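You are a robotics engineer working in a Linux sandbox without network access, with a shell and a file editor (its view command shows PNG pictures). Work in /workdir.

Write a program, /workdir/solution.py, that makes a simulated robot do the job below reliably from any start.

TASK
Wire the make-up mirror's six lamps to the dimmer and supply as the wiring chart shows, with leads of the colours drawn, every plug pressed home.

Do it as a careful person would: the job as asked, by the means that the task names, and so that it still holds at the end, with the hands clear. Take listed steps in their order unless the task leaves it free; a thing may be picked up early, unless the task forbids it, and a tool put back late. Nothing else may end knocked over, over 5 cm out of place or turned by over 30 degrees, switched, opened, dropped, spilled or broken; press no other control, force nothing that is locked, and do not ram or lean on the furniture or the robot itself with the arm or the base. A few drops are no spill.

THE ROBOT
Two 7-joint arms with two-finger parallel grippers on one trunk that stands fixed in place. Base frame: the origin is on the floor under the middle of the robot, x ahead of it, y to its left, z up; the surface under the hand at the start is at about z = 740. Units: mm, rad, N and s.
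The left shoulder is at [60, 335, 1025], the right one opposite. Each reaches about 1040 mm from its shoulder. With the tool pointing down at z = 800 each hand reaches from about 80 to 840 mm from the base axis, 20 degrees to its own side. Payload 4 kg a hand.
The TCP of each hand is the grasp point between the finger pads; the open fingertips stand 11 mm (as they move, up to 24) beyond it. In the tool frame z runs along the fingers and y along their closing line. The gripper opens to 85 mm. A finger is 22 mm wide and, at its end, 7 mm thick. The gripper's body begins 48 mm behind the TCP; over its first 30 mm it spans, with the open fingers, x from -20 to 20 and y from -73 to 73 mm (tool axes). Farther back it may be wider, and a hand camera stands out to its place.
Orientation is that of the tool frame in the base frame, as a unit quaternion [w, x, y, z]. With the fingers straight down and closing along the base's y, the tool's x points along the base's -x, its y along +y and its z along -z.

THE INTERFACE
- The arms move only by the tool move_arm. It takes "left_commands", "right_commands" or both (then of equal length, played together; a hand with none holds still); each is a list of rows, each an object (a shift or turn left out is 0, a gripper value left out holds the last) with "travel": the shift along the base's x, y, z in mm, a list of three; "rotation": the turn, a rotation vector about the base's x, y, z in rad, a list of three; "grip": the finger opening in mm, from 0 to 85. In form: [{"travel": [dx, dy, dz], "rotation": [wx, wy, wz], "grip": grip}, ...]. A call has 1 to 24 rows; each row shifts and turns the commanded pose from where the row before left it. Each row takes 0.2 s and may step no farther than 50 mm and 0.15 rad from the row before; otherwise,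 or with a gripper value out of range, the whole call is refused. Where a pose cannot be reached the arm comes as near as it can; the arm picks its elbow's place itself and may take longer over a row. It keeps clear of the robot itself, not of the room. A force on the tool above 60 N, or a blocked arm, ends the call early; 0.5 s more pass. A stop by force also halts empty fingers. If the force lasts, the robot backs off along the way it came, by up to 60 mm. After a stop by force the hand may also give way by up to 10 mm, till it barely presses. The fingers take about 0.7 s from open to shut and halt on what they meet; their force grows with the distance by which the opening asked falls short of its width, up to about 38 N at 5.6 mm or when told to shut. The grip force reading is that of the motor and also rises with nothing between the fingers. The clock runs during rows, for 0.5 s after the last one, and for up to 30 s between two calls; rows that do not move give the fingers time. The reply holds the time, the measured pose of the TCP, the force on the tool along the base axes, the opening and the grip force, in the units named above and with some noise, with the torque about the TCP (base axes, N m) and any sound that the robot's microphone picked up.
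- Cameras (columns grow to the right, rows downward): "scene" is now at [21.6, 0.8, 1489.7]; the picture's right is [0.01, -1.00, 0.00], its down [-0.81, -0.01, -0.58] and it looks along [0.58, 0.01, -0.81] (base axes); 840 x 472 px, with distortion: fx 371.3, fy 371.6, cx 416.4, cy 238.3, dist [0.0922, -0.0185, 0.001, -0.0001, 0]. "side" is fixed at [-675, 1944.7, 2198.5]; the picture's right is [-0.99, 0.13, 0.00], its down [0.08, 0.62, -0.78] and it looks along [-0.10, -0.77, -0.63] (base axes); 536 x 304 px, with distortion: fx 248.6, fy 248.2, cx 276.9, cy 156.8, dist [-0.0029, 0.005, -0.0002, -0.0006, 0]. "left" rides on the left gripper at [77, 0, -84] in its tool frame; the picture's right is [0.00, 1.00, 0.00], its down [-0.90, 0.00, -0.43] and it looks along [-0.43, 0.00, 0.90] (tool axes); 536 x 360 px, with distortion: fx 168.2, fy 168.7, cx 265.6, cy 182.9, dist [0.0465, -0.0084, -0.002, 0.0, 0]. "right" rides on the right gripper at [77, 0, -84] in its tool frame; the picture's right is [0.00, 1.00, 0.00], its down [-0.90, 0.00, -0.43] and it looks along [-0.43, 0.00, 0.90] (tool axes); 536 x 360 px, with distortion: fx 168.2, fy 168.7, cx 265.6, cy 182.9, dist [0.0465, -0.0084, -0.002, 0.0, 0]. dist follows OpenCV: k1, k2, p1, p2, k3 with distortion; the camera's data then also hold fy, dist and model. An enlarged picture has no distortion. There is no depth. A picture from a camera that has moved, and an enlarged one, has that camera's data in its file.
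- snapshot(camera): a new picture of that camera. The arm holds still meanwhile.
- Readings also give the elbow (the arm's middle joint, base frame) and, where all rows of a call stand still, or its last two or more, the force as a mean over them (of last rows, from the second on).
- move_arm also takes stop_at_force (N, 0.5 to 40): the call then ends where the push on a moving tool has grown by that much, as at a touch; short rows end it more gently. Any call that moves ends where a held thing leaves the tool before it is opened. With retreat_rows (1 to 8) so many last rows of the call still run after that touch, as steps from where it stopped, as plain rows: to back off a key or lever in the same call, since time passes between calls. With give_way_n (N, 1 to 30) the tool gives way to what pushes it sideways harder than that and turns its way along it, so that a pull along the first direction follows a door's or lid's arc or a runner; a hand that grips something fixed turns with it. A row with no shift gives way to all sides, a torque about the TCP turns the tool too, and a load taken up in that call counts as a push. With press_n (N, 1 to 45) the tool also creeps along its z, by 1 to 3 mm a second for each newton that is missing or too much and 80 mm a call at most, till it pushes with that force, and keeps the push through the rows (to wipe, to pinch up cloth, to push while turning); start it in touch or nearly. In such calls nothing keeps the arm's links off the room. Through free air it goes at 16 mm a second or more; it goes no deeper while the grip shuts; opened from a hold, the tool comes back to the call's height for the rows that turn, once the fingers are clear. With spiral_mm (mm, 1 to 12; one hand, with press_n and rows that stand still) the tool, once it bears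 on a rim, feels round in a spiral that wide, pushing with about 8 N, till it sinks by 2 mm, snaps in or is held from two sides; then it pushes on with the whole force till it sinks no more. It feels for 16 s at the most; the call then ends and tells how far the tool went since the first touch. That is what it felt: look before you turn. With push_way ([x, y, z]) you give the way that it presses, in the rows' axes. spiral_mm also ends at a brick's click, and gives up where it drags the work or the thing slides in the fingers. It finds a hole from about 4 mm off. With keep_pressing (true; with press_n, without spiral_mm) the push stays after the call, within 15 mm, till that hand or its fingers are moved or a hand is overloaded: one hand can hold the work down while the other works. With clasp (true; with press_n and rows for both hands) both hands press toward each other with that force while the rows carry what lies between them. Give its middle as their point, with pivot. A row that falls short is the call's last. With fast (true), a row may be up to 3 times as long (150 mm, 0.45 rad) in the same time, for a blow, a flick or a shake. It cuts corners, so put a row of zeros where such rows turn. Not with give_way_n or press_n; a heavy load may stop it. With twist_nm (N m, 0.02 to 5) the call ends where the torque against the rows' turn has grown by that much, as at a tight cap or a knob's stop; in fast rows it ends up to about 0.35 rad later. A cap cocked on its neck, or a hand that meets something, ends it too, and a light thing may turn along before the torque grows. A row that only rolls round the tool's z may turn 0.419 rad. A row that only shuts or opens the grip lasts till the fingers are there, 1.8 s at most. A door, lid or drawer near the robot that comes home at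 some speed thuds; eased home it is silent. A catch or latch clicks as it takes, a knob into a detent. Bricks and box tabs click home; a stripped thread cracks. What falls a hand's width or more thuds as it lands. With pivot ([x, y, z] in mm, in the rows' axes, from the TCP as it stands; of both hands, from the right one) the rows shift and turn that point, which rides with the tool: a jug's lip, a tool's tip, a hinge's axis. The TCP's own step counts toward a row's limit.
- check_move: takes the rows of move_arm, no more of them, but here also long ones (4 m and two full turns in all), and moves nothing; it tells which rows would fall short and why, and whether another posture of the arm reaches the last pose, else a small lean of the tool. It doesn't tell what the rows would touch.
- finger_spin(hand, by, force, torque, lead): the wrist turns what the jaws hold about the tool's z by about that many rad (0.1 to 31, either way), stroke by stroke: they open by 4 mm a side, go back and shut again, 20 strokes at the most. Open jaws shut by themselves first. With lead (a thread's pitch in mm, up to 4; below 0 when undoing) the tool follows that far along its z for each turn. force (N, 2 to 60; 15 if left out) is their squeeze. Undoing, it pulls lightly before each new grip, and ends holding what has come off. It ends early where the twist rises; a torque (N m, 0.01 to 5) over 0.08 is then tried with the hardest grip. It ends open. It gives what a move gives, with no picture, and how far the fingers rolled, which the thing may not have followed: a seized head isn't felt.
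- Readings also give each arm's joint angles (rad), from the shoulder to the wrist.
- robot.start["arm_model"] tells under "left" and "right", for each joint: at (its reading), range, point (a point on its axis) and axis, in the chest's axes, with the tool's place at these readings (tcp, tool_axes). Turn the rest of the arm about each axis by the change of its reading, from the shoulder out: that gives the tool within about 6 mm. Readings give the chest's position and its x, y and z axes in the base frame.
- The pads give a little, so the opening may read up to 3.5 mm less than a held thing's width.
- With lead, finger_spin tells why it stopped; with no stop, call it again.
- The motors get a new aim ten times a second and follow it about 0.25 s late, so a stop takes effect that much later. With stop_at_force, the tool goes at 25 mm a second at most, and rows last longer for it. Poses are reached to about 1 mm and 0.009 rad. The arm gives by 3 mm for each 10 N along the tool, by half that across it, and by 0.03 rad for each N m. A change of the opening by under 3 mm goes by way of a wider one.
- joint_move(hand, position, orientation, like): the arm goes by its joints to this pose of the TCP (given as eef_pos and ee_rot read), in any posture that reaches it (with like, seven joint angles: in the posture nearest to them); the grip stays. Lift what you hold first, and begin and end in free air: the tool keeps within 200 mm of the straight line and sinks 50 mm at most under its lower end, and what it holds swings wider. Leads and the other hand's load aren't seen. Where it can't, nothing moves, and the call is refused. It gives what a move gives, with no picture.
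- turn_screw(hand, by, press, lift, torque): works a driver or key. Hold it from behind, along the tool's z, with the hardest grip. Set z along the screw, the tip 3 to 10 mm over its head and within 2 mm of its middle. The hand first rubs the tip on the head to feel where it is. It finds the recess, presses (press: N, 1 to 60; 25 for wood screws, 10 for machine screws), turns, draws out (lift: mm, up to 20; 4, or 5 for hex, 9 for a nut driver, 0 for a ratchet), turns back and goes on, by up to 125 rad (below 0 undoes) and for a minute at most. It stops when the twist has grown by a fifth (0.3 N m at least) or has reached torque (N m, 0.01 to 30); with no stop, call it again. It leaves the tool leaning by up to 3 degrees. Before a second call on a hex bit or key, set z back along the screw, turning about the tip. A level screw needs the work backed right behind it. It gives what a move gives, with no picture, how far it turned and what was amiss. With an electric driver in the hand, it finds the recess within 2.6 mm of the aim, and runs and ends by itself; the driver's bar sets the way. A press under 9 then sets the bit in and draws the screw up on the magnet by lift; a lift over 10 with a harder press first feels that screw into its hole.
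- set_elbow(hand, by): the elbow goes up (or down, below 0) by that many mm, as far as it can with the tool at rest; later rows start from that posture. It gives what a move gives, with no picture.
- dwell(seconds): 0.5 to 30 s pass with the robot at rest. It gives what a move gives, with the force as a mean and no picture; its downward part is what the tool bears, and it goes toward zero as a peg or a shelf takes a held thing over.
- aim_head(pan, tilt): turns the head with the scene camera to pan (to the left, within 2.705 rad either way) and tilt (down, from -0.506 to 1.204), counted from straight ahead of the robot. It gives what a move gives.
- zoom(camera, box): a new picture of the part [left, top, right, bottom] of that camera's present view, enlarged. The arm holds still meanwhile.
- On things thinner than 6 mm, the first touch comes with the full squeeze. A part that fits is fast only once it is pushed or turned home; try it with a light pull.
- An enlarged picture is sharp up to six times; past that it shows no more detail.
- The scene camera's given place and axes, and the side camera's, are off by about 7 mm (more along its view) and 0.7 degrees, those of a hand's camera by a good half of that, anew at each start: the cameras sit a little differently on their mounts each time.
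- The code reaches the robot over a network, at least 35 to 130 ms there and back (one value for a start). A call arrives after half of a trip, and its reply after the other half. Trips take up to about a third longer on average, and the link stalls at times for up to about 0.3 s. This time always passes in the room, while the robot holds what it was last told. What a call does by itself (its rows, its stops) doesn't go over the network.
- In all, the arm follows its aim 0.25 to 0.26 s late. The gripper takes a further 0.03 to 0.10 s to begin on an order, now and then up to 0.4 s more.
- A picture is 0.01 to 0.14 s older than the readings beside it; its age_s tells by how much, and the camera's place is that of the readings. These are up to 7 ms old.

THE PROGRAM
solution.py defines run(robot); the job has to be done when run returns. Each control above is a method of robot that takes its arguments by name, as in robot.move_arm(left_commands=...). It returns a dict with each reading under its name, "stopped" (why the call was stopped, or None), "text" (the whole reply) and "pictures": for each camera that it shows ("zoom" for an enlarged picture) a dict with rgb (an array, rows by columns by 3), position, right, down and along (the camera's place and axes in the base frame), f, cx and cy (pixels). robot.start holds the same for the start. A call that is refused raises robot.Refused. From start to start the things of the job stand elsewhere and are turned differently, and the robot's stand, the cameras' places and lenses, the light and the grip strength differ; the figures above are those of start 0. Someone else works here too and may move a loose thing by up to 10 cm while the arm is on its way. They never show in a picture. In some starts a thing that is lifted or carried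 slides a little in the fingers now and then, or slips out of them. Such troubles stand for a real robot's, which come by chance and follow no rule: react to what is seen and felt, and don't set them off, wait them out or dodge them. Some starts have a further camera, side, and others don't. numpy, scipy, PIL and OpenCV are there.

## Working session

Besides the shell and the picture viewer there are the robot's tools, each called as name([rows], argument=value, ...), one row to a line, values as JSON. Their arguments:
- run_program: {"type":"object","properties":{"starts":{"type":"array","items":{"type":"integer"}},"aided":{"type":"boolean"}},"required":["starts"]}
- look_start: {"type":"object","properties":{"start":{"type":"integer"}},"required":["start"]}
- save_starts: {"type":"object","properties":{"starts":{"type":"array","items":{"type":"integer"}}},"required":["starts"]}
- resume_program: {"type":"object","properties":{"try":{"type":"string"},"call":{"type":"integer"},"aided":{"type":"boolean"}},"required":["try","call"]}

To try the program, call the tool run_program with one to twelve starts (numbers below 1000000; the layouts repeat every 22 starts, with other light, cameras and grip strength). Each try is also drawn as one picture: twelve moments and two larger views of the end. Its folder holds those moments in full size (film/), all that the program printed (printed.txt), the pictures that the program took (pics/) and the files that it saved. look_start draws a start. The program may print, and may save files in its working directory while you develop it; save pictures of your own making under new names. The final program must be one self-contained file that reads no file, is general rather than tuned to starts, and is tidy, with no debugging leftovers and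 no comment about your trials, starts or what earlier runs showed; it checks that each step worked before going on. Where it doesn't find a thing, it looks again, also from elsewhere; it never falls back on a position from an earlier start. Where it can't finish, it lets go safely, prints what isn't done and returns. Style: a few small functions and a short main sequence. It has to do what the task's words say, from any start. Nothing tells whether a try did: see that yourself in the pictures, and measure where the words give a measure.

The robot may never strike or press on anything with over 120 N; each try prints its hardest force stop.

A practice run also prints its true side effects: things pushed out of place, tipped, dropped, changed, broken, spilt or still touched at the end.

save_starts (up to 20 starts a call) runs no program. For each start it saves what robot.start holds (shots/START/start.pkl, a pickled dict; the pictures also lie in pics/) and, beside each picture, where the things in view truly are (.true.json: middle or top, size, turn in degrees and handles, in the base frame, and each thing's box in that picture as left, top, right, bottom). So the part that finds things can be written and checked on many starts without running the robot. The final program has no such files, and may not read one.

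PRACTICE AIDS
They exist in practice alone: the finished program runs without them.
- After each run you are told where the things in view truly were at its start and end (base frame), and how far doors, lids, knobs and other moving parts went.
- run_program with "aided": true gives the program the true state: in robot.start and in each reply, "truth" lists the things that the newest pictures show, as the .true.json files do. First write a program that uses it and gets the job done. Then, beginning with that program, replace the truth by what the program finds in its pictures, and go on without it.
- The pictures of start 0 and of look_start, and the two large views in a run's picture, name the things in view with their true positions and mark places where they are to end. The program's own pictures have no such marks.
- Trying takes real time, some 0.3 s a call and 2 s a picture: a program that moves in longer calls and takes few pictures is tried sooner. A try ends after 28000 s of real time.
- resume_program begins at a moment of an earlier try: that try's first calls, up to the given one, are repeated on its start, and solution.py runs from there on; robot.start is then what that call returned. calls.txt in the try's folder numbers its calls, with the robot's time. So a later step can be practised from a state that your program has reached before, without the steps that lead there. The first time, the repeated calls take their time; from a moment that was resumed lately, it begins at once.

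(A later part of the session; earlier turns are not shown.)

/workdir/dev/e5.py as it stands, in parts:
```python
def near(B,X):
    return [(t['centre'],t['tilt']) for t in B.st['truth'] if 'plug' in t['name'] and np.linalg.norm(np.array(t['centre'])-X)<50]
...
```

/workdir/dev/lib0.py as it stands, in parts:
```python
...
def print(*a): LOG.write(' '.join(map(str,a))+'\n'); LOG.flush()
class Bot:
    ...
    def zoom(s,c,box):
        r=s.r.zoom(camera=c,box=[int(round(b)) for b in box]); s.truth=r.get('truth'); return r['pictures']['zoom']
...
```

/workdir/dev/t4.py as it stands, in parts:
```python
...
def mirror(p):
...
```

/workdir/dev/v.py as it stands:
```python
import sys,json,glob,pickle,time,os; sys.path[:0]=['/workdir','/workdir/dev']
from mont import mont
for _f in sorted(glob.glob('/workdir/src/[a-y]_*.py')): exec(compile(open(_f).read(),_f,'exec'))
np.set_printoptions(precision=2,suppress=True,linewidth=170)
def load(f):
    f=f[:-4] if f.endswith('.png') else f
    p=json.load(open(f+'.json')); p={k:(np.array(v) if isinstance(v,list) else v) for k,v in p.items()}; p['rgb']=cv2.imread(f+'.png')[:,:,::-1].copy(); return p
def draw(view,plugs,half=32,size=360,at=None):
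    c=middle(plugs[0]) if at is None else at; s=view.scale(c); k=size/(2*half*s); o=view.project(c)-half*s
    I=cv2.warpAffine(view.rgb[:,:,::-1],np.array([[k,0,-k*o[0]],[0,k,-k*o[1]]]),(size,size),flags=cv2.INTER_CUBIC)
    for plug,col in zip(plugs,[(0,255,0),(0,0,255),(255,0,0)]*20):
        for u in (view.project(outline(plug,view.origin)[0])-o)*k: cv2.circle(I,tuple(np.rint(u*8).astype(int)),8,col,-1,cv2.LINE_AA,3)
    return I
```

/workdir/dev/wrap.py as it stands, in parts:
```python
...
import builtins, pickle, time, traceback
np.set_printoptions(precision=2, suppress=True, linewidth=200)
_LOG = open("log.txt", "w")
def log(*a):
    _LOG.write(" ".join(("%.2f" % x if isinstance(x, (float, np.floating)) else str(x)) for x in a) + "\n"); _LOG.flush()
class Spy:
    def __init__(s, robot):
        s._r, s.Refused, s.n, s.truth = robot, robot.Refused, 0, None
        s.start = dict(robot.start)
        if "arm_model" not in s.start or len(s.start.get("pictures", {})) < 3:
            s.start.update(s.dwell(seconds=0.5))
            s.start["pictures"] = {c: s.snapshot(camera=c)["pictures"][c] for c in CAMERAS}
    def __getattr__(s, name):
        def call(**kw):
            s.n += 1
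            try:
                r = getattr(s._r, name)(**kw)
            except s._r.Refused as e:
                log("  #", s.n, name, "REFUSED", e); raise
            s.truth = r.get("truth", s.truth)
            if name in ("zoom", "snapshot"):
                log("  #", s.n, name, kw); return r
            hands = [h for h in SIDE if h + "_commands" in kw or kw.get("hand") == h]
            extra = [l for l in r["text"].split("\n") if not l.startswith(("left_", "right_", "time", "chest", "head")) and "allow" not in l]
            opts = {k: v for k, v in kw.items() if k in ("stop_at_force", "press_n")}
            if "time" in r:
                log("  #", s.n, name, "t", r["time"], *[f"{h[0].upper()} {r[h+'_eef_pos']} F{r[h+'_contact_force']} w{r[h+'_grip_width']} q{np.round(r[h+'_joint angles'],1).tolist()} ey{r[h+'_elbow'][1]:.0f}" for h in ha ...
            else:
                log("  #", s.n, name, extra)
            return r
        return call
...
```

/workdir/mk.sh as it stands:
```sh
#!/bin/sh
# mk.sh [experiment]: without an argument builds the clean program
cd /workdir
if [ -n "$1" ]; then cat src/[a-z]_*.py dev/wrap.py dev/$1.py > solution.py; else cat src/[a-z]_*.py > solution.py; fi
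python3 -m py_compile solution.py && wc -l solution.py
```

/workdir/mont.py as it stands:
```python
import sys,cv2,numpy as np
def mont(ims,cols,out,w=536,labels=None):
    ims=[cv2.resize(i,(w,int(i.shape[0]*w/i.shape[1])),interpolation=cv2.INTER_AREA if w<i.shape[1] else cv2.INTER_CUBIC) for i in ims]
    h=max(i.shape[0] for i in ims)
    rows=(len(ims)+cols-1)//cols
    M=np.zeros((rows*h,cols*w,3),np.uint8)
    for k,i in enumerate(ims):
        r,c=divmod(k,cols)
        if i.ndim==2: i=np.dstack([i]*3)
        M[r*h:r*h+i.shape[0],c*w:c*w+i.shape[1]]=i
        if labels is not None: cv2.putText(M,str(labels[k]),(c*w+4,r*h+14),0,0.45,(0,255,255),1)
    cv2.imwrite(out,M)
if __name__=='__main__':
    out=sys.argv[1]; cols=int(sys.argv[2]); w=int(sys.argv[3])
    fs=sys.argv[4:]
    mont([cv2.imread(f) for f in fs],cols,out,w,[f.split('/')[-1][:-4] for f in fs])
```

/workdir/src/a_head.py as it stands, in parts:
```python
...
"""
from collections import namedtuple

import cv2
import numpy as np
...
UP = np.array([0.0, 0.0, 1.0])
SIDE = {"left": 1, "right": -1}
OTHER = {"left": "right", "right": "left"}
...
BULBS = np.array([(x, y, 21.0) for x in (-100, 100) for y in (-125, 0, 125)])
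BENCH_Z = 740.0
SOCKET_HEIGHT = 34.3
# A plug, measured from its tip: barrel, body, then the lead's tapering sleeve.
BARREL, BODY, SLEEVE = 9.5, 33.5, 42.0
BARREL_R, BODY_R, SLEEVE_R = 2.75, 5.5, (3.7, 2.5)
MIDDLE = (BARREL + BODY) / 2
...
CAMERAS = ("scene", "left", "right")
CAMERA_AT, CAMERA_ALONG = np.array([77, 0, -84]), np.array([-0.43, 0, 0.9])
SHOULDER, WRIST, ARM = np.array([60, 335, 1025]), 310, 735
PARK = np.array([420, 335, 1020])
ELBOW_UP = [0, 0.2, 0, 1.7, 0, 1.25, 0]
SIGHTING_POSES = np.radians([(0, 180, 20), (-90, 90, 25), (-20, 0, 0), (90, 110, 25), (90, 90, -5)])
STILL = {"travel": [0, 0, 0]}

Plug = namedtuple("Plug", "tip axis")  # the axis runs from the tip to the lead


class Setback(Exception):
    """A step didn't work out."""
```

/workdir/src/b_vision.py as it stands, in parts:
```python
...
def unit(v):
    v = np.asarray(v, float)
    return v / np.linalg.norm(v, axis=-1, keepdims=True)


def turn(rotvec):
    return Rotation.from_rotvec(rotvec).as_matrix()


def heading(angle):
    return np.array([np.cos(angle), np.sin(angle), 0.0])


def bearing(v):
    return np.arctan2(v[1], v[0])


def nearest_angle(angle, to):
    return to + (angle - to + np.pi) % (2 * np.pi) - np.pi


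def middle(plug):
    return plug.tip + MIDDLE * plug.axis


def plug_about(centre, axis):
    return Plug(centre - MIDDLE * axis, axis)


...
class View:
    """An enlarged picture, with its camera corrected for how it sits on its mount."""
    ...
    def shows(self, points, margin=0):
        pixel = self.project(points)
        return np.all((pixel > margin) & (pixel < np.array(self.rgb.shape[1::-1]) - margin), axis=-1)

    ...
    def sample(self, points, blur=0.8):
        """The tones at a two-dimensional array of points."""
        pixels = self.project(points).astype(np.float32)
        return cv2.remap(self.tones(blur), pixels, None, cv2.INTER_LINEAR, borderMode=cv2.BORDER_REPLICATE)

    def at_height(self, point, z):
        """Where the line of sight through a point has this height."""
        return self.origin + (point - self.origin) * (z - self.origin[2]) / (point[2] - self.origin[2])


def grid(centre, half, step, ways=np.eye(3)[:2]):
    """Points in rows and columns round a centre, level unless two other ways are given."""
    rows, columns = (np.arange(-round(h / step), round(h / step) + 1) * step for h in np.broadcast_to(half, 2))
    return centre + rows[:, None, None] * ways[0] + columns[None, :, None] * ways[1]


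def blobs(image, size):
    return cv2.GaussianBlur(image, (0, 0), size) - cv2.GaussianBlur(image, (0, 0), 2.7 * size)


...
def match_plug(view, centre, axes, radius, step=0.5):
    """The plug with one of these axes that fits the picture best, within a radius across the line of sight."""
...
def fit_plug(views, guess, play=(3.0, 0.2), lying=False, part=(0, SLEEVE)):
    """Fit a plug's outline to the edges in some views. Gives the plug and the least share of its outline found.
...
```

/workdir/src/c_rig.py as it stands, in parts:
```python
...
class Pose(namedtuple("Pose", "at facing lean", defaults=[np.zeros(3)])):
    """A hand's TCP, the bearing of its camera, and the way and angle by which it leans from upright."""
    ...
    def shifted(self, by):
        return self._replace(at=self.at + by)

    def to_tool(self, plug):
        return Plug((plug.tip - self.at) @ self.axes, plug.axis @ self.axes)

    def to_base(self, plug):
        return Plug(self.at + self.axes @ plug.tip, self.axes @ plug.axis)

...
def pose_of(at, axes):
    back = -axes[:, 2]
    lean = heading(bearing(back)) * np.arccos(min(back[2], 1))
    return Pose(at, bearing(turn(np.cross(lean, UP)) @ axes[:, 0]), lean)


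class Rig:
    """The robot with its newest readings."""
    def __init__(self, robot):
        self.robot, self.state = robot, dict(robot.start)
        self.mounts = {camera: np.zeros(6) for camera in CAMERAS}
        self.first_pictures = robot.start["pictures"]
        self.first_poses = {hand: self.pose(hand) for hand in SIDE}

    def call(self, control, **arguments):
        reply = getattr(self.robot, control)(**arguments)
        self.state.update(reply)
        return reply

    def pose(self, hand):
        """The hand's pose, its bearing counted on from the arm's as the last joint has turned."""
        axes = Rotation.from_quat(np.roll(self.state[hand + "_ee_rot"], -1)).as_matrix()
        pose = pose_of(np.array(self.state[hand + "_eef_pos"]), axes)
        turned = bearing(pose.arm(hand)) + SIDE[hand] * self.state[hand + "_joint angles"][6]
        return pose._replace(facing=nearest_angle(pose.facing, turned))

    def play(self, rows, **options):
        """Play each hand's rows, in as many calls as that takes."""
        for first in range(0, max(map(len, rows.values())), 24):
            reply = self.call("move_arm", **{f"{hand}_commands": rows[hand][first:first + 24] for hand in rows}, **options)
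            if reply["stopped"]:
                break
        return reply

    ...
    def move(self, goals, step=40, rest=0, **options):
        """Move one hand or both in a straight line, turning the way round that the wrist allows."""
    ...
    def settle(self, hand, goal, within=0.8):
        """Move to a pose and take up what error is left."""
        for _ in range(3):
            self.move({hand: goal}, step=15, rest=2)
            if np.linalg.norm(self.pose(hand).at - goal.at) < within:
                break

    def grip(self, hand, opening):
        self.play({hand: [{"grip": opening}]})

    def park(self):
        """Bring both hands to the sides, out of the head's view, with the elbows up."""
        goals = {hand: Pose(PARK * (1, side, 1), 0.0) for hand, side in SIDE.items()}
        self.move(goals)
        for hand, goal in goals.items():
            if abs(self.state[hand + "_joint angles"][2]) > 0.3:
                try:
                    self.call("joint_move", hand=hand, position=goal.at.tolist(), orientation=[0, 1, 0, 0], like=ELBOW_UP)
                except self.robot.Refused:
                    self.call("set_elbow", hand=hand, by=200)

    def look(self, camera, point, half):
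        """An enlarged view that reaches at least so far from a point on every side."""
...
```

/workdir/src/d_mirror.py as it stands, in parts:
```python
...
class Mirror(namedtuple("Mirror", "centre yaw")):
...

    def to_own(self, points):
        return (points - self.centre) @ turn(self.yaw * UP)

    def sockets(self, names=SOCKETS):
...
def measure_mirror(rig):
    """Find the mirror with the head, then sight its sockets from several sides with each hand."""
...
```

View /workdir/v/a.png

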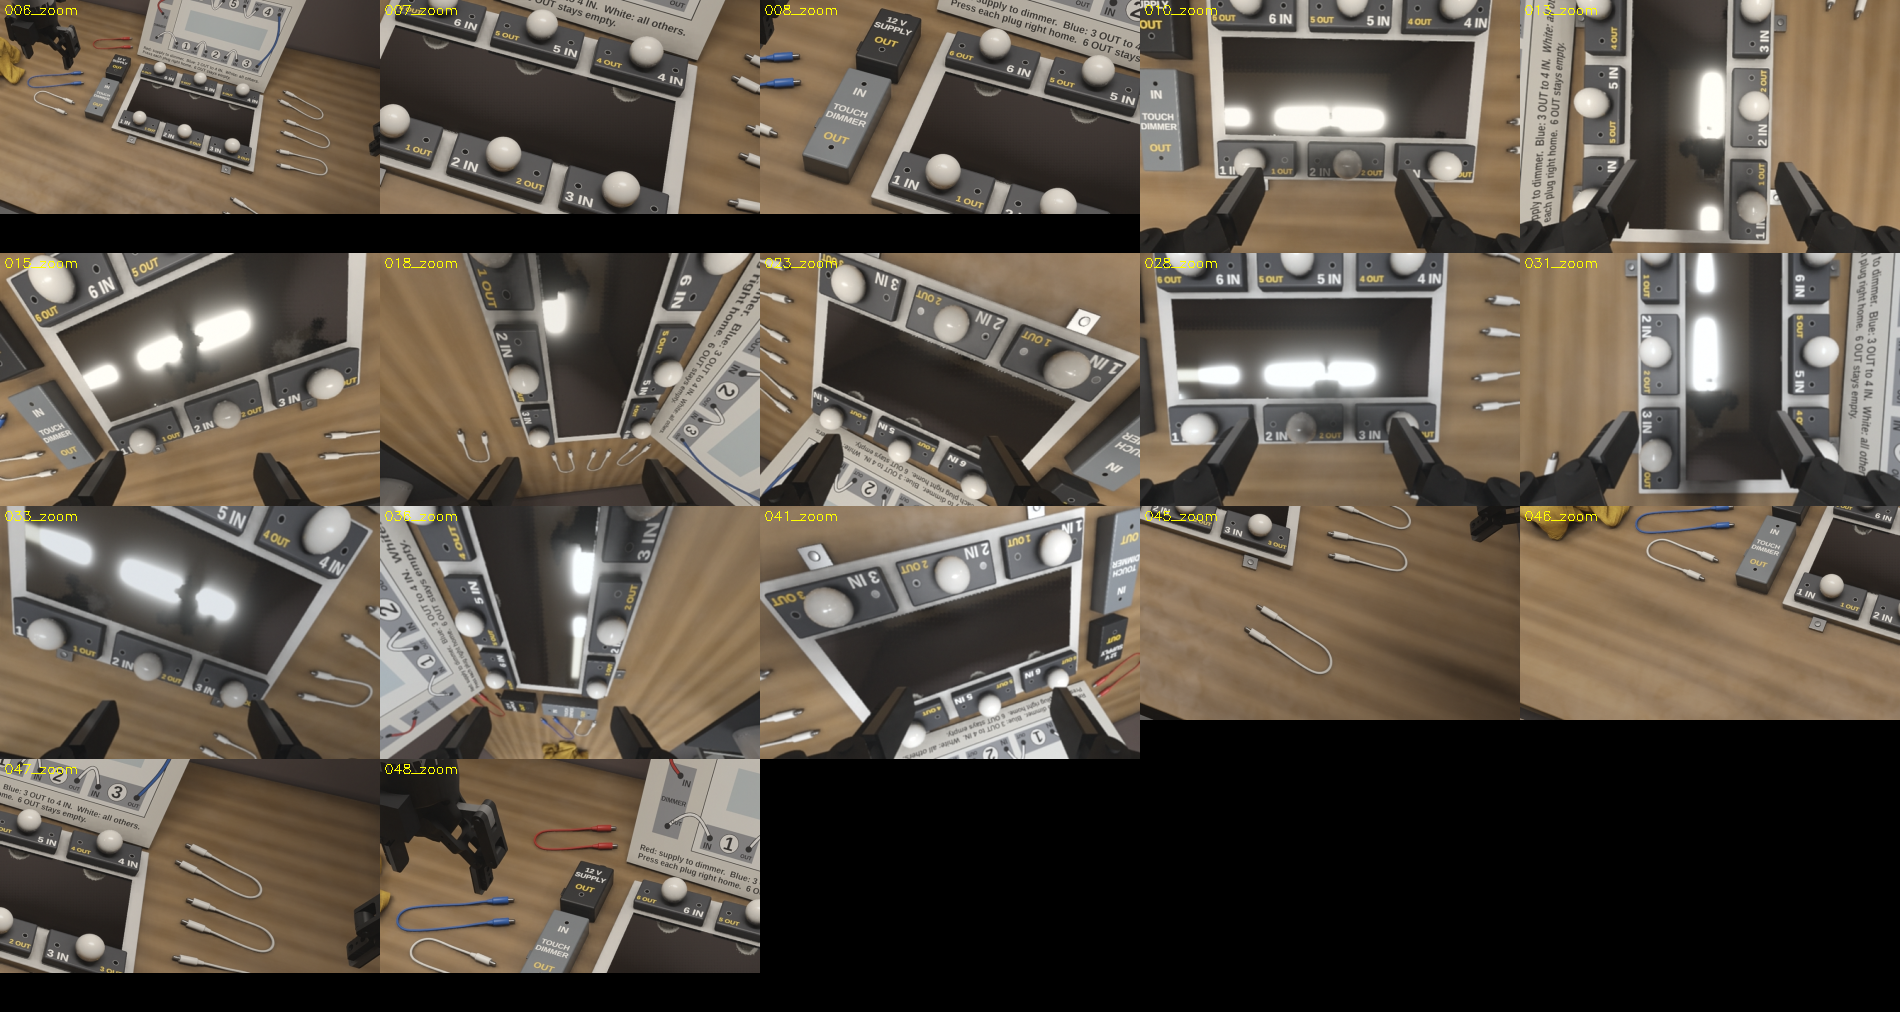

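```bash
cd /workdir && python3 - <<'E'
import re
def sub(f,a,b):
    s=open('src/'+f).read(); assert a in s,(f,a); open('src/'+f,'w').write(s.replace(a,b))
sub('c_rig.py','bearing(pose.arm(hand)) + SIDE[hand]','bearing(pose.arm(hand)) - SIDE[hand]')
sub('c_rig.py','''        self.first_pictures = robot.start["pictures"]
        self.first_poses = {hand: self.pose(hand) for hand in SIDE}
''','''        self.held = {}
        self.first_poses = {hand: self.pose(hand) for hand in SIDE}
        self.call("aim_head", pan=0, tilt=0.95)
        self.first_pictures = {**robot.start["pictures"], **robot.snapshot(camera="scene")["pictures"]}
''')
sub('c_rig.py','{hand: Pose(PARK * (1, side, 1), 0.0) for hand, side in SIDE.items()}','{hand: Pose(np.array(at), 0.0) for hand, at in PARK.items()}')
sub('a_head.py','PARK = np.array([420, 335, 1020])','PARK = {"left": (400, 470, 1020), "right": (420, -335, 1020)}')
sub('a_head.py','np.array([-0.43, 0, 0.9])','np.array([-0.24, 0, 0.97])')
sub('a_head.py','[(0, 180, 20), (-90, 90, 25), (-20, 0, 0), (90, 110, 25), (90, 90, -5)]','[(-90, 90, 25), (-10, 180, 20), (10, 0, 0), (90, 110, 25), (90, 90, -5)]')
sub('a_head.py','BARREL, BODY, SLEEVE = 9.5, 33.5, 42.0','BARREL, BODY, SLEEVE = 9.7, 33.0, 42.0')
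sub('a_head.py','(3.7, 2.5)','(3.95, 2.7)')
E
cat > dev/ed.py <<'E'
def sub(f,a,b,n=1):
    f='/workdir/'+(f if '/' in f else 'src/'+f)
    s=open(f).read(); assert s.count(a)>=1 and (n==0 or s.count(a)==n),(f,a,s.count(a)); open(f,'w').write(s.replace(a,b))
def redef(f,name,new):
    import re
    f='/workdir/src/'+f; s=open(f).read()
    m=re.search(r'^( *)(def|class) '+name+r'\b.*?\n(?:(?:\1 +.*)?\n)*',s,re.M); assert m,name
    old=m.group(0).rstrip('\n'); open(f,'w').write(s.replace(old,new.strip('\n')))
E
cat > src/e_plugs.py <<'E'


# ------------------------------------------------------- finding the plugs

def colour_of(view, plug):
    red, green, blue = view.sample(plug.tip + np.linspace(BARREL + 3, BODY - 3, 9)[None, :, None] * plug.axis)[0].mean(0)
    return "red" if red - green > 0.45 else "blue" if blue - red > 0.4 else "white"


def lying_plug(view, centre, angles, radius):
    """The plug that lies near a point with its axis at one of these angles, or None."""
    score, plug = match_plug(view, centre, [heading(angle) for angle in angles], radius)
    if score > 0.35:
        plug, share = fit_plug([view], plug_about(view.at_height(middle(plug), centre[2]), plug.axis), lying=True)
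        log("   lying", middle(plug), score, share, colour_of(view, plug))  # DEV
        if score + share > 1.15:
            return plug


def survey(view, mirror, centre):
    """The plugs that lie on the bench round a point: each with its colour and how much else lies close beside it."""
    plan = grid(centre, (220, 340), 1.0)
    tones = view.sample(plan)
    odd = tones - cv2.medianBlur(np.uint8((tones - 2.9) * 90), 61) / 90 - 2.9
    odd = np.linalg.norm(odd - np.minimum(odd.mean(2, keepdims=True), 0), axis=2) * view.shows(plan, 15)
    spots = blobs(np.minimum(odd, 0.6), 4.5) * mirror.clear_of(plan)
    rows, columns = np.nonzero((spots == maximum_filter(spots, 13)) & (spots > 0.04))
    found = []
    for k in np.argsort(-spots[rows, columns])[:40]:
        plug = lying_plug(view, plan[rows[k], columns[k]], np.radians(np.arange(0, 360, 8)), 12)
        if plug and all(np.linalg.norm(middle(plug) - middle(other[0])) > 8 for other in found):
            along, aside = abs((plan - middle(plug)) @ np.array([plug.axis, np.cross(UP, plug.axis)]).T).transpose(2, 0, 1)
            found.append((plug, colour_of(view, plug), np.mean(odd[(along < 16) & (aside > 8) & (aside < 26)] > 0.2)))
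    return found


def hanging_plug(rig, hand, near):
    """The plug that hangs about a point, as the head and a hand's camera see it."""
    views = [rig.look("scene", near, 90), rig.look(hand, near, 80)]
    axes = unit(grid(UP, 0.45, 0.15)).reshape(-1, 3)
    s0, seen = match_plug(views[0], near, axes, 60)
    across = unit(np.cross(seen.axis, middle(seen) - views[0].origin))
    axes = unit([axis - (axis @ across) * across for axis in axes if abs(axis @ across) < 0.1])
    spots = [views[0].at_height(middle(seen), near[2] + rise) for rise in np.arange(-50, 51, 5)]
    score, plug = max((match_plug(views[1], spot, axes, 4) for spot in spots), key=lambda match: match[0])
    plug, share = fit_plug(views, plug)
    log("   hanging", middle(plug) - near, plug.axis, s0, score, share); keep("hang", views, plug)  # DEV
    if score + share < 1.0:
        raise Setback("the hanging plug doesn't show")
    return plug
E
cat > src/f_job.py <<'E'


# ---------------------------------------------------------------- the steps

def obstacles(mirror, wired):
    """Balls, as rows of x, y, z and radius, that stand for the bulbs, the chart and the leads plugged in."""
    chart = grid(np.array([225, 0, 105]), (290, 150), 15, np.array([[0, 1, 0], [0.33, 0, 0.94]])).reshape(-1, 3)
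    parts = [(mirror.to_base(BULBS), 18), (mirror.to_base(chart), 10)]
    for lead in wired:
        one, two = mirror.sockets((lead.left, lead.right))
        height = np.sqrt(LENGTH[lead.colour] ** 2 - 1.3 * np.sum((one - two) ** 2)) / 2
        arch = [one + (two - one) * (1 - np.cos(a)) / 2 + (SLEEVE - BARREL + height * np.sin(a)) * UP
                for a in np.linspace(0, np.pi, 25)]
        parts.append((np.array(arch), 18))
    return np.vstack([np.c_[points, np.full(len(points), radius)] for points, radius in parts])


def awkwardness(hand, pose, balls):
    """How near a pose comes to an obstacle, to the end of the arm's reach or to the end of the wrist's turn."""
    local = (balls[:, None, :3] - pose.at) @ pose.axes
    gap = np.min(np.linalg.norm(local - np.clip(local, HAND[:, 0], HAND[:, 1]), axis=2) - balls[:, 3:])
    arm = pose.arm(hand)
    roll = abs(nearest_angle(pose.facing - bearing(arm), 0))
    return max(6 - gap, 0) + max(np.linalg.norm(arm) - REACH, 0) + 60 * max(roll - 2.6, 0)


def within_reach(hand, pose):
    arm = pose.arm(hand)
    excess = np.hypot(*arm[:2]) - np.sqrt(REACH ** 2 - arm[2] ** 2)
    return pose.shifted(-max(excess, 0) * heading(bearing(arm)))


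def lifting_pose(hand, plug, flip, lean):
    """The fingertips on the bench on both sides of a lying plug, the hand leaning toward its shoulder."""
    pose = Pose(middle(plug), bearing(flip * plug.axis))
    pose = pose._replace(lean=-lean * heading(bearing(pose.arm(hand))))
    lowest = abs(pose.axes[2]) @ (FINGER_HALF, 17, 0)
    return pose.shifted(-pose.axes[:, 2] * (FINGERTIP + lowest + 1 - BODY_R))


def choose_plug(rig, mirror, colour, balls):
    """The lying plug of a colour that is easiest to take, and how to take it."""
    options = []
    for spot in SURVEY_SPOTS:
        centre = mirror.to_base((*spot, BODY_R - SOCKET_HEIGHT))
        for plug, its_colour, clutter in survey(rig.look("scene", centre, 190), mirror, centre):
            for hand, flip, lean in product(SIDE, (1, -1), np.radians((0, 4, 8, 12, 16, 22))):
                pose = lifting_pose(hand, plug, flip, lean)
                cost = awkwardness(hand, pose, balls) + 40 * lean + 100 * clutter + np.linalg.norm(pose.arm(hand)) / 100 - flip
                options += [(cost, hand, plug, flip, lean)] * (its_colour == colour)
    if not options:
        raise Setback(f"no {colour} plug shows")
    log("   choose", *min(options, key=lambda option: option[0]))  # DEV
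    return min(options, key=lambda option: option[0])[1:]


def pick_up(rig, mirror, colour, balls):
    """Lift a lead off the bench by one plug and bring it before the mirror."""
    rig.park()
    hand, plug, flip, lean = choose_plug(rig, mirror, colour, balls)
    pose = lifting_pose(hand, plug, flip, lean)
    rig.grip(hand, 50)
    rig.move({hand: within_reach(hand, pose.shifted(200 * UP))})
    rig.move({hand: pose.shifted(-60 * pose.axes[:, 2])}, rest=4)
    view = rig.look(hand, middle(plug), 50)
    plug = lying_plug(view, middle(plug), bearing(plug.axis) + np.arange(-0.4, 0.41, 0.1), 12)
    if plug is None or colour_of(view, plug) != colour:
        raise Setback("the plug isn't where it lay")
    pose = lifting_pose(hand, plug, flip, lean)
    rig.grip(hand, 22)
    rig.settle(hand, pose.shifted(-14 * pose.axes[:, 2]), within=1.5)
    rig.move({hand: pose}, step=5, stop_at_force=8)
    rig.clasp(hand, plug, ready=False)
    above = within_reach(hand, pose.shifted((LENGTH[colour] + 80) * UP))
    rig.move({hand: above}, step=25)
    rig.move({hand: Pose(np.r_[handover(mirror)[0], above.at[1:]], above.facing)})


def handover(mirror):
    """Where a plug hangs to be taken: over the bare bench, straight before the robot."""
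    return np.array([mirror.centre[0] - 250, 0, mirror.centre[2] + 60])


def holding_pose(hand, plug, facing, lean):
    """The pose in which a hand holds a plug for plugging it in, leaning to its camera's side."""
    out = unit(np.cross(np.cross(plug.axis, heading(facing)), plug.axis))
    x, z = np.cos(lean) * out - np.sin(lean) * plug.axis, -np.sin(lean) * out - np.cos(lean) * plug.axis
    corner = plug.tip + CORNER[0] * plug.axis + CORNER[1] * out
    return pose_of(corner - FINGER_HALF * x - FINGERTIP * z, np.c_[x, np.cross(z, x), z])


def offering_pose(rig, hand, mirror, colour):
    """The pose in which the free end of a hand's lead hangs at the handover, on the other hand's side."""
    plug = rig.held[hand].plug
    facing = -SIDE[hand] * np.sign(plug.axis[0]) * np.pi / 2
    drop = LENGTH[colour] - 12 + 55 * plug.axis[2] + middle(plug)[2]
    return Pose(handover(mirror) + (0, 65 * SIDE[hand], drop), facing)


def take_hanging(rig, hand, mirror, colour, lean):
    """Take the plug that hangs from the other hand."""
    other, facing = OTHER[hand], SIDE[hand] * np.pi / 2
    pose = holding_pose(hand, plug_about(handover(mirror), UP), facing, lean)
    rig.grip(hand, 70)
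    rig.move({other: offering_pose(rig, other, mirror, colour), hand: pose.shifted((0, 130 * SIDE[hand], 40))})
    rig.move({hand: pose.shifted((0, 60 * SIDE[hand], 0))}, rest=5)
    rig.expect_held(other)
    plug = hanging_plug(rig, hand, handover(mirror))
    upright = plug_about(middle(plug), unit(plug.axis * (0, 1, 1)))
    rig.settle(hand, holding_pose(hand, upright, facing, lean))
    rig.clasp(hand, plug, ready=True)


def let_hang(rig, hand, mirror, colour):
    """Lower a hand's plug till it hangs from the other hand, and let go of it."""
    other, out = OTHER[hand], np.array([0, SIDE[hand], 0])
    high = offering_pose(rig, other, mirror, colour)
    low = Pose(handover(mirror) + 45 * out + 25 * UP, rig.pose(hand).facing, 0.7 * out)
    rig.move({other: high.shifted(-60 * UP), hand: low.shifted(25 * out + 60 * UP)}, step=20)
    rig.move({other: high, hand: low}, step=20)
    rig.expect_held(other)
    rig.release(hand, 70)
    rig.move({hand: low.shifted(100 * out + 30 * UP)})


def plan_socket(hand, socket, balls):
    """The bearing and the lean with which a hand gets at a socket best."""
    def cost(option):
        pose = holding_pose(hand, Plug(socket - BARREL * UP, UP), *option)
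        return awkwardness(hand, pose, balls) + 4 * abs(option[0] - SIDE[hand] * np.pi / 2) + 4 * option[1]

    return min(product(SIDE[hand] * np.radians(np.arange(60, 151, 5)), np.radians((25, 30, 35, 40, 45, 50))), key=cost)


def upright_at(rig, hand, tip, facing):
    """The pose that stands the held plug upright with its tip at a point."""
    plug = rig.held[hand].plug
    pose = Pose(np.zeros(3), facing, np.arcsin(-plug.axis[0]) * heading(facing))
    return pose.shifted(tip - pose.to_base(plug).tip)


def press_home(rig, hand, socket, facing):
    """Feel the plug into its socket and press till it snaps."""
    rig.settle(hand, upright_at(rig, hand, socket + 3 * UP, facing))
    rig.expect_held(hand)
    rig.look(hand, socket + 15 * UP, 35); rig.look("scene", socket + 15 * UP, 60); rig.look(OTHER[hand], socket + 15 * UP, 50)  # DEV
    reply = rig.play({hand: [STILL] * 4}, press_n=18, spiral_mm=5, push_way=[0, 0, -1])
    depth = socket[2] - rig.pose(hand).to_base(rig.held[hand].plug).tip[2]
    log("   pressed", rig.pose(hand).to_base(rig.held[hand].plug).tip - socket, "snap" in reply["text"])  # DEV
    if "snap" not in reply["text"]:
        raise Setback("the plug didn't snap in")


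def plug_in(rig, mirror, sockets, plans):
    """Carry both plugs over their sockets, press them home and let go."""
    def over(rise, places):
        return {hand: upright_at(rig, hand, places[hand] + rise * UP, plans[hand][0]) for hand in SIDE}

    rig.move(over(15, {hand: handover(mirror) + (0, 50 * side, 0) for hand, side in SIDE.items()}), step=20)
    rig.move(over(65, {hand: sockets[hand] + (0, 12 * side, 0) for hand, side in SIDE.items()}))
    rig.move(over(30, {hand: sockets[hand] + (0, 6 * side, 0) for hand, side in SIDE.items()}), step=20)
    for hand in SIDE:
        press_home(rig, hand, sockets[hand], plans[hand][0])
    for hand in SIDE:
        rig.release(hand, 24)
    rig.move({hand: rig.pose(hand).shifted(-45 * rig.pose(hand).axes[:, 2]) for hand in SIDE}, step=15)
    rig.move({hand: within_reach(hand, rig.pose(hand).shifted(-130 * rig.pose(hand).axes[:, 2])) for hand in SIDE})


def wire(rig, mirror, lead, wired):
    """Get a lead's plugs into the two hands, ready for plugging in, and plug them in."""
    balls = obstacles(mirror, wired)
    sockets = dict(zip(SIDE, mirror.sockets((lead.left, lead.right))))
    plans = {hand: plan_socket(hand, sockets[hand], balls) for hand in SIDE}
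    log("LEAD", lead, {h: np.degrees(p) for h, p in plans.items()})  # DEV
    while True:
        empty = [hand for hand in SIDE if hand not in rig.held]
        unready = [hand for hand in rig.held if not rig.held[hand].ready]
        if not rig.held:
            pick_up(rig, mirror, lead.colour, balls)
        elif empty:
            take_hanging(rig, empty[0], mirror, lead.colour, plans[empty[0]][1])
        elif unready:
            let_hang(rig, unready[0], mirror, lead.colour)
        else:
            return plug_in(rig, mirror, sockets, plans)
E
cd dev && python3 - <<'E'
from ed import *
sub('a_head.py','from collections import namedtuple\n','from collections import namedtuple\nfrom itertools import product\n')
sub('a_head.py','SHOULDER, WRIST, ARM = np.array([60, 335, 1025]), 310, 735','''SHOULDER, WRIST, REACH = np.array([60, 335, 1025]), 310, 715
FINGERTIP, FINGER_HALF = 24.0, 11.0
HAND = np.array([[(-11, -20, -14), (11, 20, 24)], [(-20, -50, -78), (20, 50, -18)],  # boxes: fingers, their links,
                 [(-42, -45, -310), (42, 45, -78)], [(0, -17, -104), (97, 17, -64)]])  # the wrist, the camera
CORNER = (17.0, 4.0)  # the fingertips' low corner, above a held plug's tip and beside its axis''')
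sub('a_head.py','BENCH_Z = 740.0','''Lead = namedtuple("Lead", "colour left right")  # with the socket that each hand serves
CHART = [Lead("white", "5 IN", "4 OUT"), Lead("white", "6 IN", "5 OUT"), Lead("red", "supply OUT", "dimmer IN"),
         Lead("blue", "3 OUT", "4 IN"), Lead("white", "dimmer OUT", "1 IN"), Lead("white", "1 OUT", "2 IN"),
         Lead("white", "2 OUT", "3 IN")]
LENGTH = {"white": 190, "red": 210, "blue": 290}
SURVEY_SPOTS = [(-190, -270), (130, -270), (-190, 290), (130, 290)]
BENCH_Z = 740.0''')
sub('a_head.py','''to the lead

''','''to the lead
Hold = namedtuple("Hold", "plug ready")  # a plug in the tool frame; ready if it can be plugged in like that

''')
sub('c_rig.py','''        self.state.update(reply)
''','''        self.state.update(reply)
        self.held = {hand: hold for hand, hold in self.held.items() if self.state[hand + "_grip_width"] > 1.5}
''')
sub('c_rig.py','''    def park(self):''','''    def clasp(self, hand, plug, ready):
        """Shut the fingers on a plug, which they centre between them."""
        plug = self.pose(hand).to_tool(plug)
        self.grip(hand, 0)
        if abs(self.state[hand + "_grip_width"] - 2 * BODY_R) > 1.5:
            raise Setback("the fingers didn't shut on the plug")
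        self.held[hand] = Hold(plug_about(middle(plug) * (1, 0, 1), unit(plug.axis * (1, 0, 1))), ready)

    def expect_held(self, hand):
        if hand not in self.held:
            raise Setback(f"the plug slipped out of the {hand} hand")

    def release(self, hand, opening):
        self.held.pop(hand, None)
        self.grip(hand, opening)

    def park(self):''')
sub('d_mirror.py','''    def to_own(self, points):
        return (points - self.centre) @ turn(self.yaw * UP)
''','''    def clear_of(self, points):
        """Which points lie beside the mirror, the dimmer and the supply."""
        x, y, _ = np.moveaxis((points - self.centre) @ turn(self.yaw * UP), -1, 0)
        return (abs(x) > 140) | (abs(y) > 180) & (abs(y - 255) > 30)
''')
sub('dev/wrap.py','class Spy:','''_KEPT = [0]
def keep(name, views, *rest):
    _KEPT[0] += 1
    pickle.dump(([(v.picture, v.origin, v.axes) for v in views], [tuple(r) if isinstance(r, tuple) else r for r in rest]), open(f"{name}{_KEPT[0]:03d}.pkl", "wb"))
class Spy:''')
sub('dev/v.py','np.set_printoptions','''def log(*a): pass
def keep(*a): pass
def unkeep(f):
    vs,rest=pickle.load(open(f,'rb')); out=[]
    for p,o,a in vs:
        v=View(p,np.zeros(6)); v.origin,v.axes=o,a; out.append(v)
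    return out,rest
def cal(d):
    m,c=pickle.load(open(f'/workdir/runs/{d}/cal.pkl','rb')); return Mirror(*m),c
np.set_printoptions''')
E
cat > t6.py <<'E'
import v as V
from v import *
L=pickle.load(open('layouts.pkl','rb'))
for k in (0,4,9,19,7):
    m=Mirror(np.array([L[k][0],L[k][1],774.3]),0.)
    print(k,m.centre)
    for i,lead in enumerate(CHART):
        b=obstacles(m,CHART[:i]); out=[]
        for h,s in zip(SIDE,m.sockets(lead[1:])):
            p=plan_socket(h,s,b); pose=holding_pose(h,Plug(s-BARREL*UP,UP),*p)
            out.append(f"{np.degrees(p).round()} awk {awkwardness(h,pose,b):.1f} r {np.linalg.norm(pose.arm(h)):.0f} roll {np.degrees(nearest_angle(pose.facing-bearing(pose.arm(h)),0)):.0f}")
        print('   ',lead.left,*out)
V.log=lambda *a: print(*[round(float(x),2) if isinstance(x,(float,np.floating)) else x for x in a])
m,c=cal('011_start11')
for f,sp in zip(sorted(glob.glob('/workdir/runs/011_start11/pics/*zoom.png'))[-4:],[(-200,-280),(-200,300),(130,-280),(130,300)]):
    t=time.time(); r=survey(View(load(f),c['scene']),m,m.to_base((*sp,BODY_R-SOCKET_HEIGHT))); print(time.time()-t,[(middle(p)[:2].round(),col,round(float(cl),2)) for p,col,cl in r])
E
python3 t6.py
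```

```text
0 [592.  -57.  774.3]
    5 IN [90. 25.] awk 1.1 r 701 roll 115 [-90.  25.] awk 1.1 r 638 roll -95
    6 IN [90. 25.] awk 1.1 r 658 roll 105 [-130.   25.] awk 16.7 r 589 roll -151
    supply OUT [90. 25.] awk 0.0 r 595 roll 90 [-90.  25.] awk 0.0 r 667 roll -127
    3 OUT [90. 25.] awk 1.1 r 607 roll 134 [-90.  25.] awk 0.0 r 636 roll -88
    dimmer OUT [90. 25.] awk 0.0 r 437 roll 90 [-90.  25.] awk 1.1 r 534 roll -125
    1 OUT [110.  25.] awk 13.7 r 430 roll 135 [-90.  25.] awk 1.1 r 473 roll -113
    2 OUT [150.  50.] awk 15.6 r 373 roll -155 [-130.   25.] awk 11.0 r 362 roll -145
4 [ 658.  -123.   774.3]
    5 IN [120.  30.] awk 7.4 r 715 roll 150 [-90.  25.] awk 1.1 r 701 roll -89
    6 IN [105.  25.] awk 1.7 r 709 roll 125 [-135.   25.] awk 12.2 r 626 roll -150
    supply OUT [90. 25.] awk 0.0 r 665 roll 96 [-90.  25.] awk 0.0 r 687 roll -119
    3 OUT [90. 25.] awk 1.1 r 700 roll 134 [-90.  25.] awk 0.0 r 706 roll -83
    dimmer OUT [90. 25.] awk 0.0 r 507 roll 98 [-90.  25.] awk 1.1 r 557 roll -116
    1 OUT [110.  25.] awk 13.7 r 518 roll 139 [-90.  25.] awk 1.1 r 515 roll -103
    2 OUT [150.  50.] awk 17.7 r 465 roll -157 [-140.   25.] awk 7.4 r 402 roll -146
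9 [ 625.  -123.   774.3]
    5 IN [105.  30.] awk 4.9 r 713 roll 134 [-90.  25.] awk 1.1 r 668 roll -89
    6 IN [90. 25.] awk 1.1 r 709 roll 110 [-135.   25.] awk 13.1 r 594 roll -150
    supply OUT [90. 25.] awk 0.0 r 632 roll 96 [-90.  25.] awk 0.0 r 658 roll -120
    3 OUT [90. 25.] awk 1.1 r 677 roll 136 [-90.  25.] awk 0.0 r 674 roll -82
    dimmer OUT [90. 25.] awk 0.0 r 474 roll 98 [-90.  25.] awk 1.1 r 528 roll -117
    1 OUT [110.  25.] awk 13.7 r 490 roll 140 [-90.  25.] awk 1.1 r 484 roll -104
    2 OUT [150.  50.] awk 14.1 r 446 roll -154 [-140.   25.] awk 7.4 r 369 roll -146
19 [673.   72.  774.3]
    5 IN [100.  25.] awk 1.4 r 713 roll 114 [-105.   25.] awk 1.7 r 707 roll -121
    6 IN [95. 25.] awk 1.2 r 705 roll 99 [-100.   45.] awk 24.0 r 707 roll -118
    supply OUT [90. 25.] awk 0.0 r 688 roll 79 [-100.   50.] awk 0.0 r 703 roll -136
    3 OUT [90. 25.] awk 1.1 r 594 roll 120 [-95.  25.] awk 0.0 r 712 roll -104
    dimmer OUT [90. 25.] awk 0.0 r 532 roll 76 [-90.  25.] awk 1.1 r 677 roll -130
    1 OUT [135.  25.] awk 5.8 r 430 roll 146 [-90.  25.] awk 1.1 r 604 roll -121
    2 OUT [125.  25.] awk 20.2 r 480 roll 149 [-120.   25.] awk 13.3 r 494 roll -145
7 [583.   27.  774.3]
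    5 IN [90. 25.] awk 1.1 r 661 roll 109 [-90.  25.] awk 1.1 r 642 roll -103
    6 IN [90. 25.] awk 1.1 r 632 roll 98 [-75.  25.] awk 22.8 r 715 roll -97
    supply OUT [90. 25.] awk 0.0 r 592 roll 82 [-90.  25.] awk 0.0 r 714 roll -133
    3 OUT [90. 25.] awk 1.1 r 545 roll 129 [-90.  25.] awk 0.0 r 629 roll -96
    dimmer OUT [90. 25.] awk 0.0 r 436 roll 79 [-90.  25.] awk 1.1 r 580 roll -133
    1 OUT [130.  25.] awk 9.9 r 362 roll 150 [-90.  25.] awk 1.1 r 504 roll -122
    2 OUT [75. 25.] awk 22.8 r 511 roll 100 [-120.   25.] awk 13.3 r 395 roll -144
   lying [ 375.54 -152.95  745.13] 0.79 0.77 white
   lying [ 333.08 -141.26  745.13] 0.77 0.76 white
   lying [ 560.   -248.77  745.13] 0.68 0.73 white
   lying [ 516.49 -253.76  745.13] 0.7 0.76 white
   lying [ 487.19 -156.83  745.13] 0.47 0.4 white
   lying [ 529.57 -172.17  745.13] 0.47 0.43 white
   lying [ 458.01 -109.63  745.13] 0.5 0.52 white
1.0837140083312988 [(array([ 376., -153.]), 'white', 0.0), (array([ 333., -141.]), 'white', 0.0), (array([ 560., -249.]), 'white', 0.0), (array([ 516., -254.]), 'white', 0.0)]
   lying [588.85 377.67 745.13] 0.59 0.62 blue
   lying [471.64 376.35 745.13] 0.67 0.7 white
   lying [514.82 371.31 745.13] 0.67 0.68 white
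   lying [475.3  203.6  745.13] 0.46 0.46 white
   lying [534.42 210.43 745.13] 0.44 0.32 white
   lying [518.69 210.29 745.13] 0.45 0.34 white
   lying [457.05 148.2  745.13] 0.51 0.57 white
   lying [488.47 631.8  745.13] 0.38 0.48 white
   lying [541.43 564.25 745.13] 0.4 0.58 white
   lying [501.46 298.03 745.13] 0.35 0.39 white
   lying [523.5  477.57 745.13] 0.38 0.35 white
   lying [524.1  476.2  745.13] 0.37 0.35 white
   lying [524.16 605.58 745.13] 0.36 0.46 white
   lying [509.67 631.11 745.13] 0.39 0.44 white
1.105262041091919 [(array([589., 378.]), 'blue', 0.02), (array([472., 376.]), 'white', 0.0), (array([515., 371.]), 'white', 0.0)]
   lying [ 777.72 -251.49  745.13] 0.79 0.83 white
   lying [ 735.67 -238.53  745.13] 0.79 0.72 white
   lying [ 623.69 -255.67  745.13] 0.75 0.62 white
   lying [ 667.44 -260.74  745.13] 0.77 0.61 white
   lying [ 531.27 -172.23  745.13] 0.47 0.43 white
   lying [ 559.88 -248.86  745.13] 0.73 0.83 white
   lying [ 761.15 -165.06  745.13] 0.36 0.29 white
   lying [ 533.58 -172.    745.13] 0.42 0.38 white
   lying [892.99 -57.95 745.13] 0.42 0.57 white
   lying [ 727.13 -171.49  745.13] 0.49 0.66 white
   lying [872.69  -2.03 745.13] 0.4 0.43 white
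   lying [752.86 -42.9  745.13] 0.44 0.48 white
   lying [848.24 -13.05 745.13] 0.37 0.42 white
   lying [ 696.31 -171.95  745.13] 0.39 0.27 white
   lying [ 725.22 -483.75  745.13] 0.43 0.54 white
   lying [ 675.67 -475.98  745.13] 0.38 0.46 white
   lying [ 939.1  -178.39  745.13] 0.55 0.56 blue
   lying [ 939.84 -178.37  745.13] 0.53 0.52 blue
   lying [ 891.6  -167.24  745.13] 0.5 0.52 white
   lying [ 899.89 -170.23  745.13] 0.55 0.5 white
   lying [769.6  -27.47 745.13] 0.42 0.45 white
1.1086475849151611 [(array([ 778., -251.]), 'white', 0.02), (array([ 736., -239.]), 'white', 0.01), (array([ 624., -256.]), 'white', 0.0), (array([ 667., -261.]), 'white', 0.0), (array([ 560., -249.]), 'white', 0.0)]
   lying [627.65 396.69 745.13] 0.66 0.7 blue
   lying [784.77 231.29 745.13] 0.4 0.39 white
   lying [588.09 377.31 745.13] 0.66 0.61 blue
   lying [746.35 530.66 745.13] 0.4 0.46 white
   lying [720.03 494.96 745.13] 0.37 0.42 white
   lying [808.81 550.21 745.13] 0.51 0.46 white
   lying [726.19 210.8  745.13] 0.48 0.43 white
   lying [797.62 493.73 745.13] 0.58 0.54 white
   lying [727.42  69.63 745.13] 0.35 0.41 white
   lying [882.34  88.89 745.13] 0.45 0.54 white
   lying [514.64 371.31 745.13] 0.7 0.81 white
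   lying [806.29 500.03 745.13] 0.45 0.48 white
   lying [694.02 211.16 745.13] 0.37 0.27 white
   lying [799.9  286.94 745.13] 0.6 0.65 red
   lying [839.79 303.29 745.13] 0.6 0.63 red
   lying [669.95 436.48 745.13] 0.52 0.53 white
   lying [667.7  462.   745.13] 0.39 0.41 white
   lying [782.44 196.68 745.13] 0.42 0.36 white
   lying [645.77 602.21 745.13] 0.39 0.35 white
   lying [706.65 305.75 745.13] 0.4 0.45 white
   lying [723.05 439.31 745.13] 0.43 0.52 white
   lying [911.69 188.59 745.13] 0.46 0.57 white
1.1068837642669678 [(array([628., 397.]), 'blue', 0.02), (array([588., 377.]), 'blue', 0.02), (array([515., 371.]), 'white', 0.0), (array([800., 287.]), 'red', 0.09), (array([840., 303.]), 'red', 0.23)]
```

```bash
cd /workdir && cat > dev/x2.py <<'E'
def run(robot):
    rig = Rig(Spy(robot))
    mirror = measure_mirror(rig)
    pickle.dump((tuple(mirror), rig.mounts), open("cal.pkl", "wb"))
    log("MIRROR", mirror.centre, mirror.yaw*100, *[(v*np.repeat((1,100),3)) for v in rig.mounts.values()])
    for i in range(2):
        wire(rig, mirror, CHART[i], CHART[:i])
        rig.look("scene", mirror.to_base((100,0,30)), 150)
E
./mk.sh x2
```

```text
760 solution.py
```

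run_program(starts=[0], aided=true)

```text
start 0: the program crashed; ended at 108 s after 64 calls; force stops 0; side effects: ml white0 b is still touched; picture: runs/012_start0/film.png
truly, at the start (base frame, mm): red link lead middle [781.0, 303.0, 743.0]; red barrel plug middle [744.0, 236.0, 745.0], turned -17.0 degrees; red barrel plug middle [787.0, 227.0, 745.0], turned 176.0 degrees; blue link lead middle [613.0, 367.0, 742.0]; blue barrel plug middle [578.0, 278.0, 745.0], turned -8.0 degrees; blue barrel plug middle [622.0, 272.0, 745.0], turned 171.0 degrees; white link lead middle [412.0, 252.0, 743.0]; white barrel plug middle [361.0, 203.0, 745.0], turned -33.0 degrees; white barrel plug middle [399.0, 182.0, 745.0], turned 157.0 degrees; white link lead middle [421.0, -347.0, 743.0]; white barrel plug middle [395.0, -280.0, 745.0], turned 7.0 degrees; white barrel plug middle [439.0, -278.0, 745.0], turned 178.0 degrees; white link lead middle [564.0, -404.0, 743.0]; white barrel plug middle [518.0, -350.0, 745.0], turned 27.0 degrees; white barrel plug middle [558.0, -333.0, 745.0], turned -162.0 degrees; white link lead middle [657.0, -440.0, 743.0]
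truly, at the end (base frame, mm): red link lead middle [781.0, 303.0, 743.0]; red barrel plug middle [744.0, 236.0, 745.0], turned -17.0 degrees; red barrel plug middle [787.0, 227.0, 745.0], turned 176.0 degrees; blue link lead middle [613.0, 367.0, 742.0]; blue barrel plug middle [578.0, 278.0, 745.0], turned -8.0 degrees; blue barrel plug middle [622.0, 272.0, 745.0], turned 171.0 degrees; white link lead middle [355.0, -18.0, 936.0]; white barrel plug middle [344.0, -20.0, 829.0], turned 132.0 degrees; white barrel plug middle [348.0, -72.0, 963.0], turned -137.0 degrees; white link lead middle [421.0, -347.0, 743.0]; white barrel plug middle [395.0, -280.0, 745.0], turned 7.0 degrees; white barrel plug middle [439.0, -278.0, 745.0], turned 178.0 degrees; white link lead middle [564.0, -404.0, 743.0]; white barrel plug middle [518.0, -350.0, 745.0], turned 27.0 degrees; white barrel plug middle [558.0, -333.0, 745.0], turned -162.0 degrees; white link lead middle [657.0, -440.0, 743.0]
Traceback (most recent call last):
  File "solution.py", line 759, in run
    wire(rig, mirror, CHART[i], CHART[:i])
    ~~~~^^^^^^^^^^^^^^^^^^^^^^^^^^^^^^^^^^
  File "solution.py", line 700, in wire
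    take_hanging(rig, empty[0], mirror, lead.colour, plans[empty[0]][1])
    ~~~~~~~~~~~~^^^^^^^^^^^^^^^^^^^^^^^^^^^^^^^^^^^^^^^^^^^^^^^^^^^^^^^^
  File "solution.py", line 626, in take_hanging
    plug = hanging_plug(rig, hand, handover(mirror))
  File "solution.py", line 517, in hanging_plug
    raise Setback("the hanging plug doesn't show")
<run_path>.Setback: the hanging plug doesn't show
```

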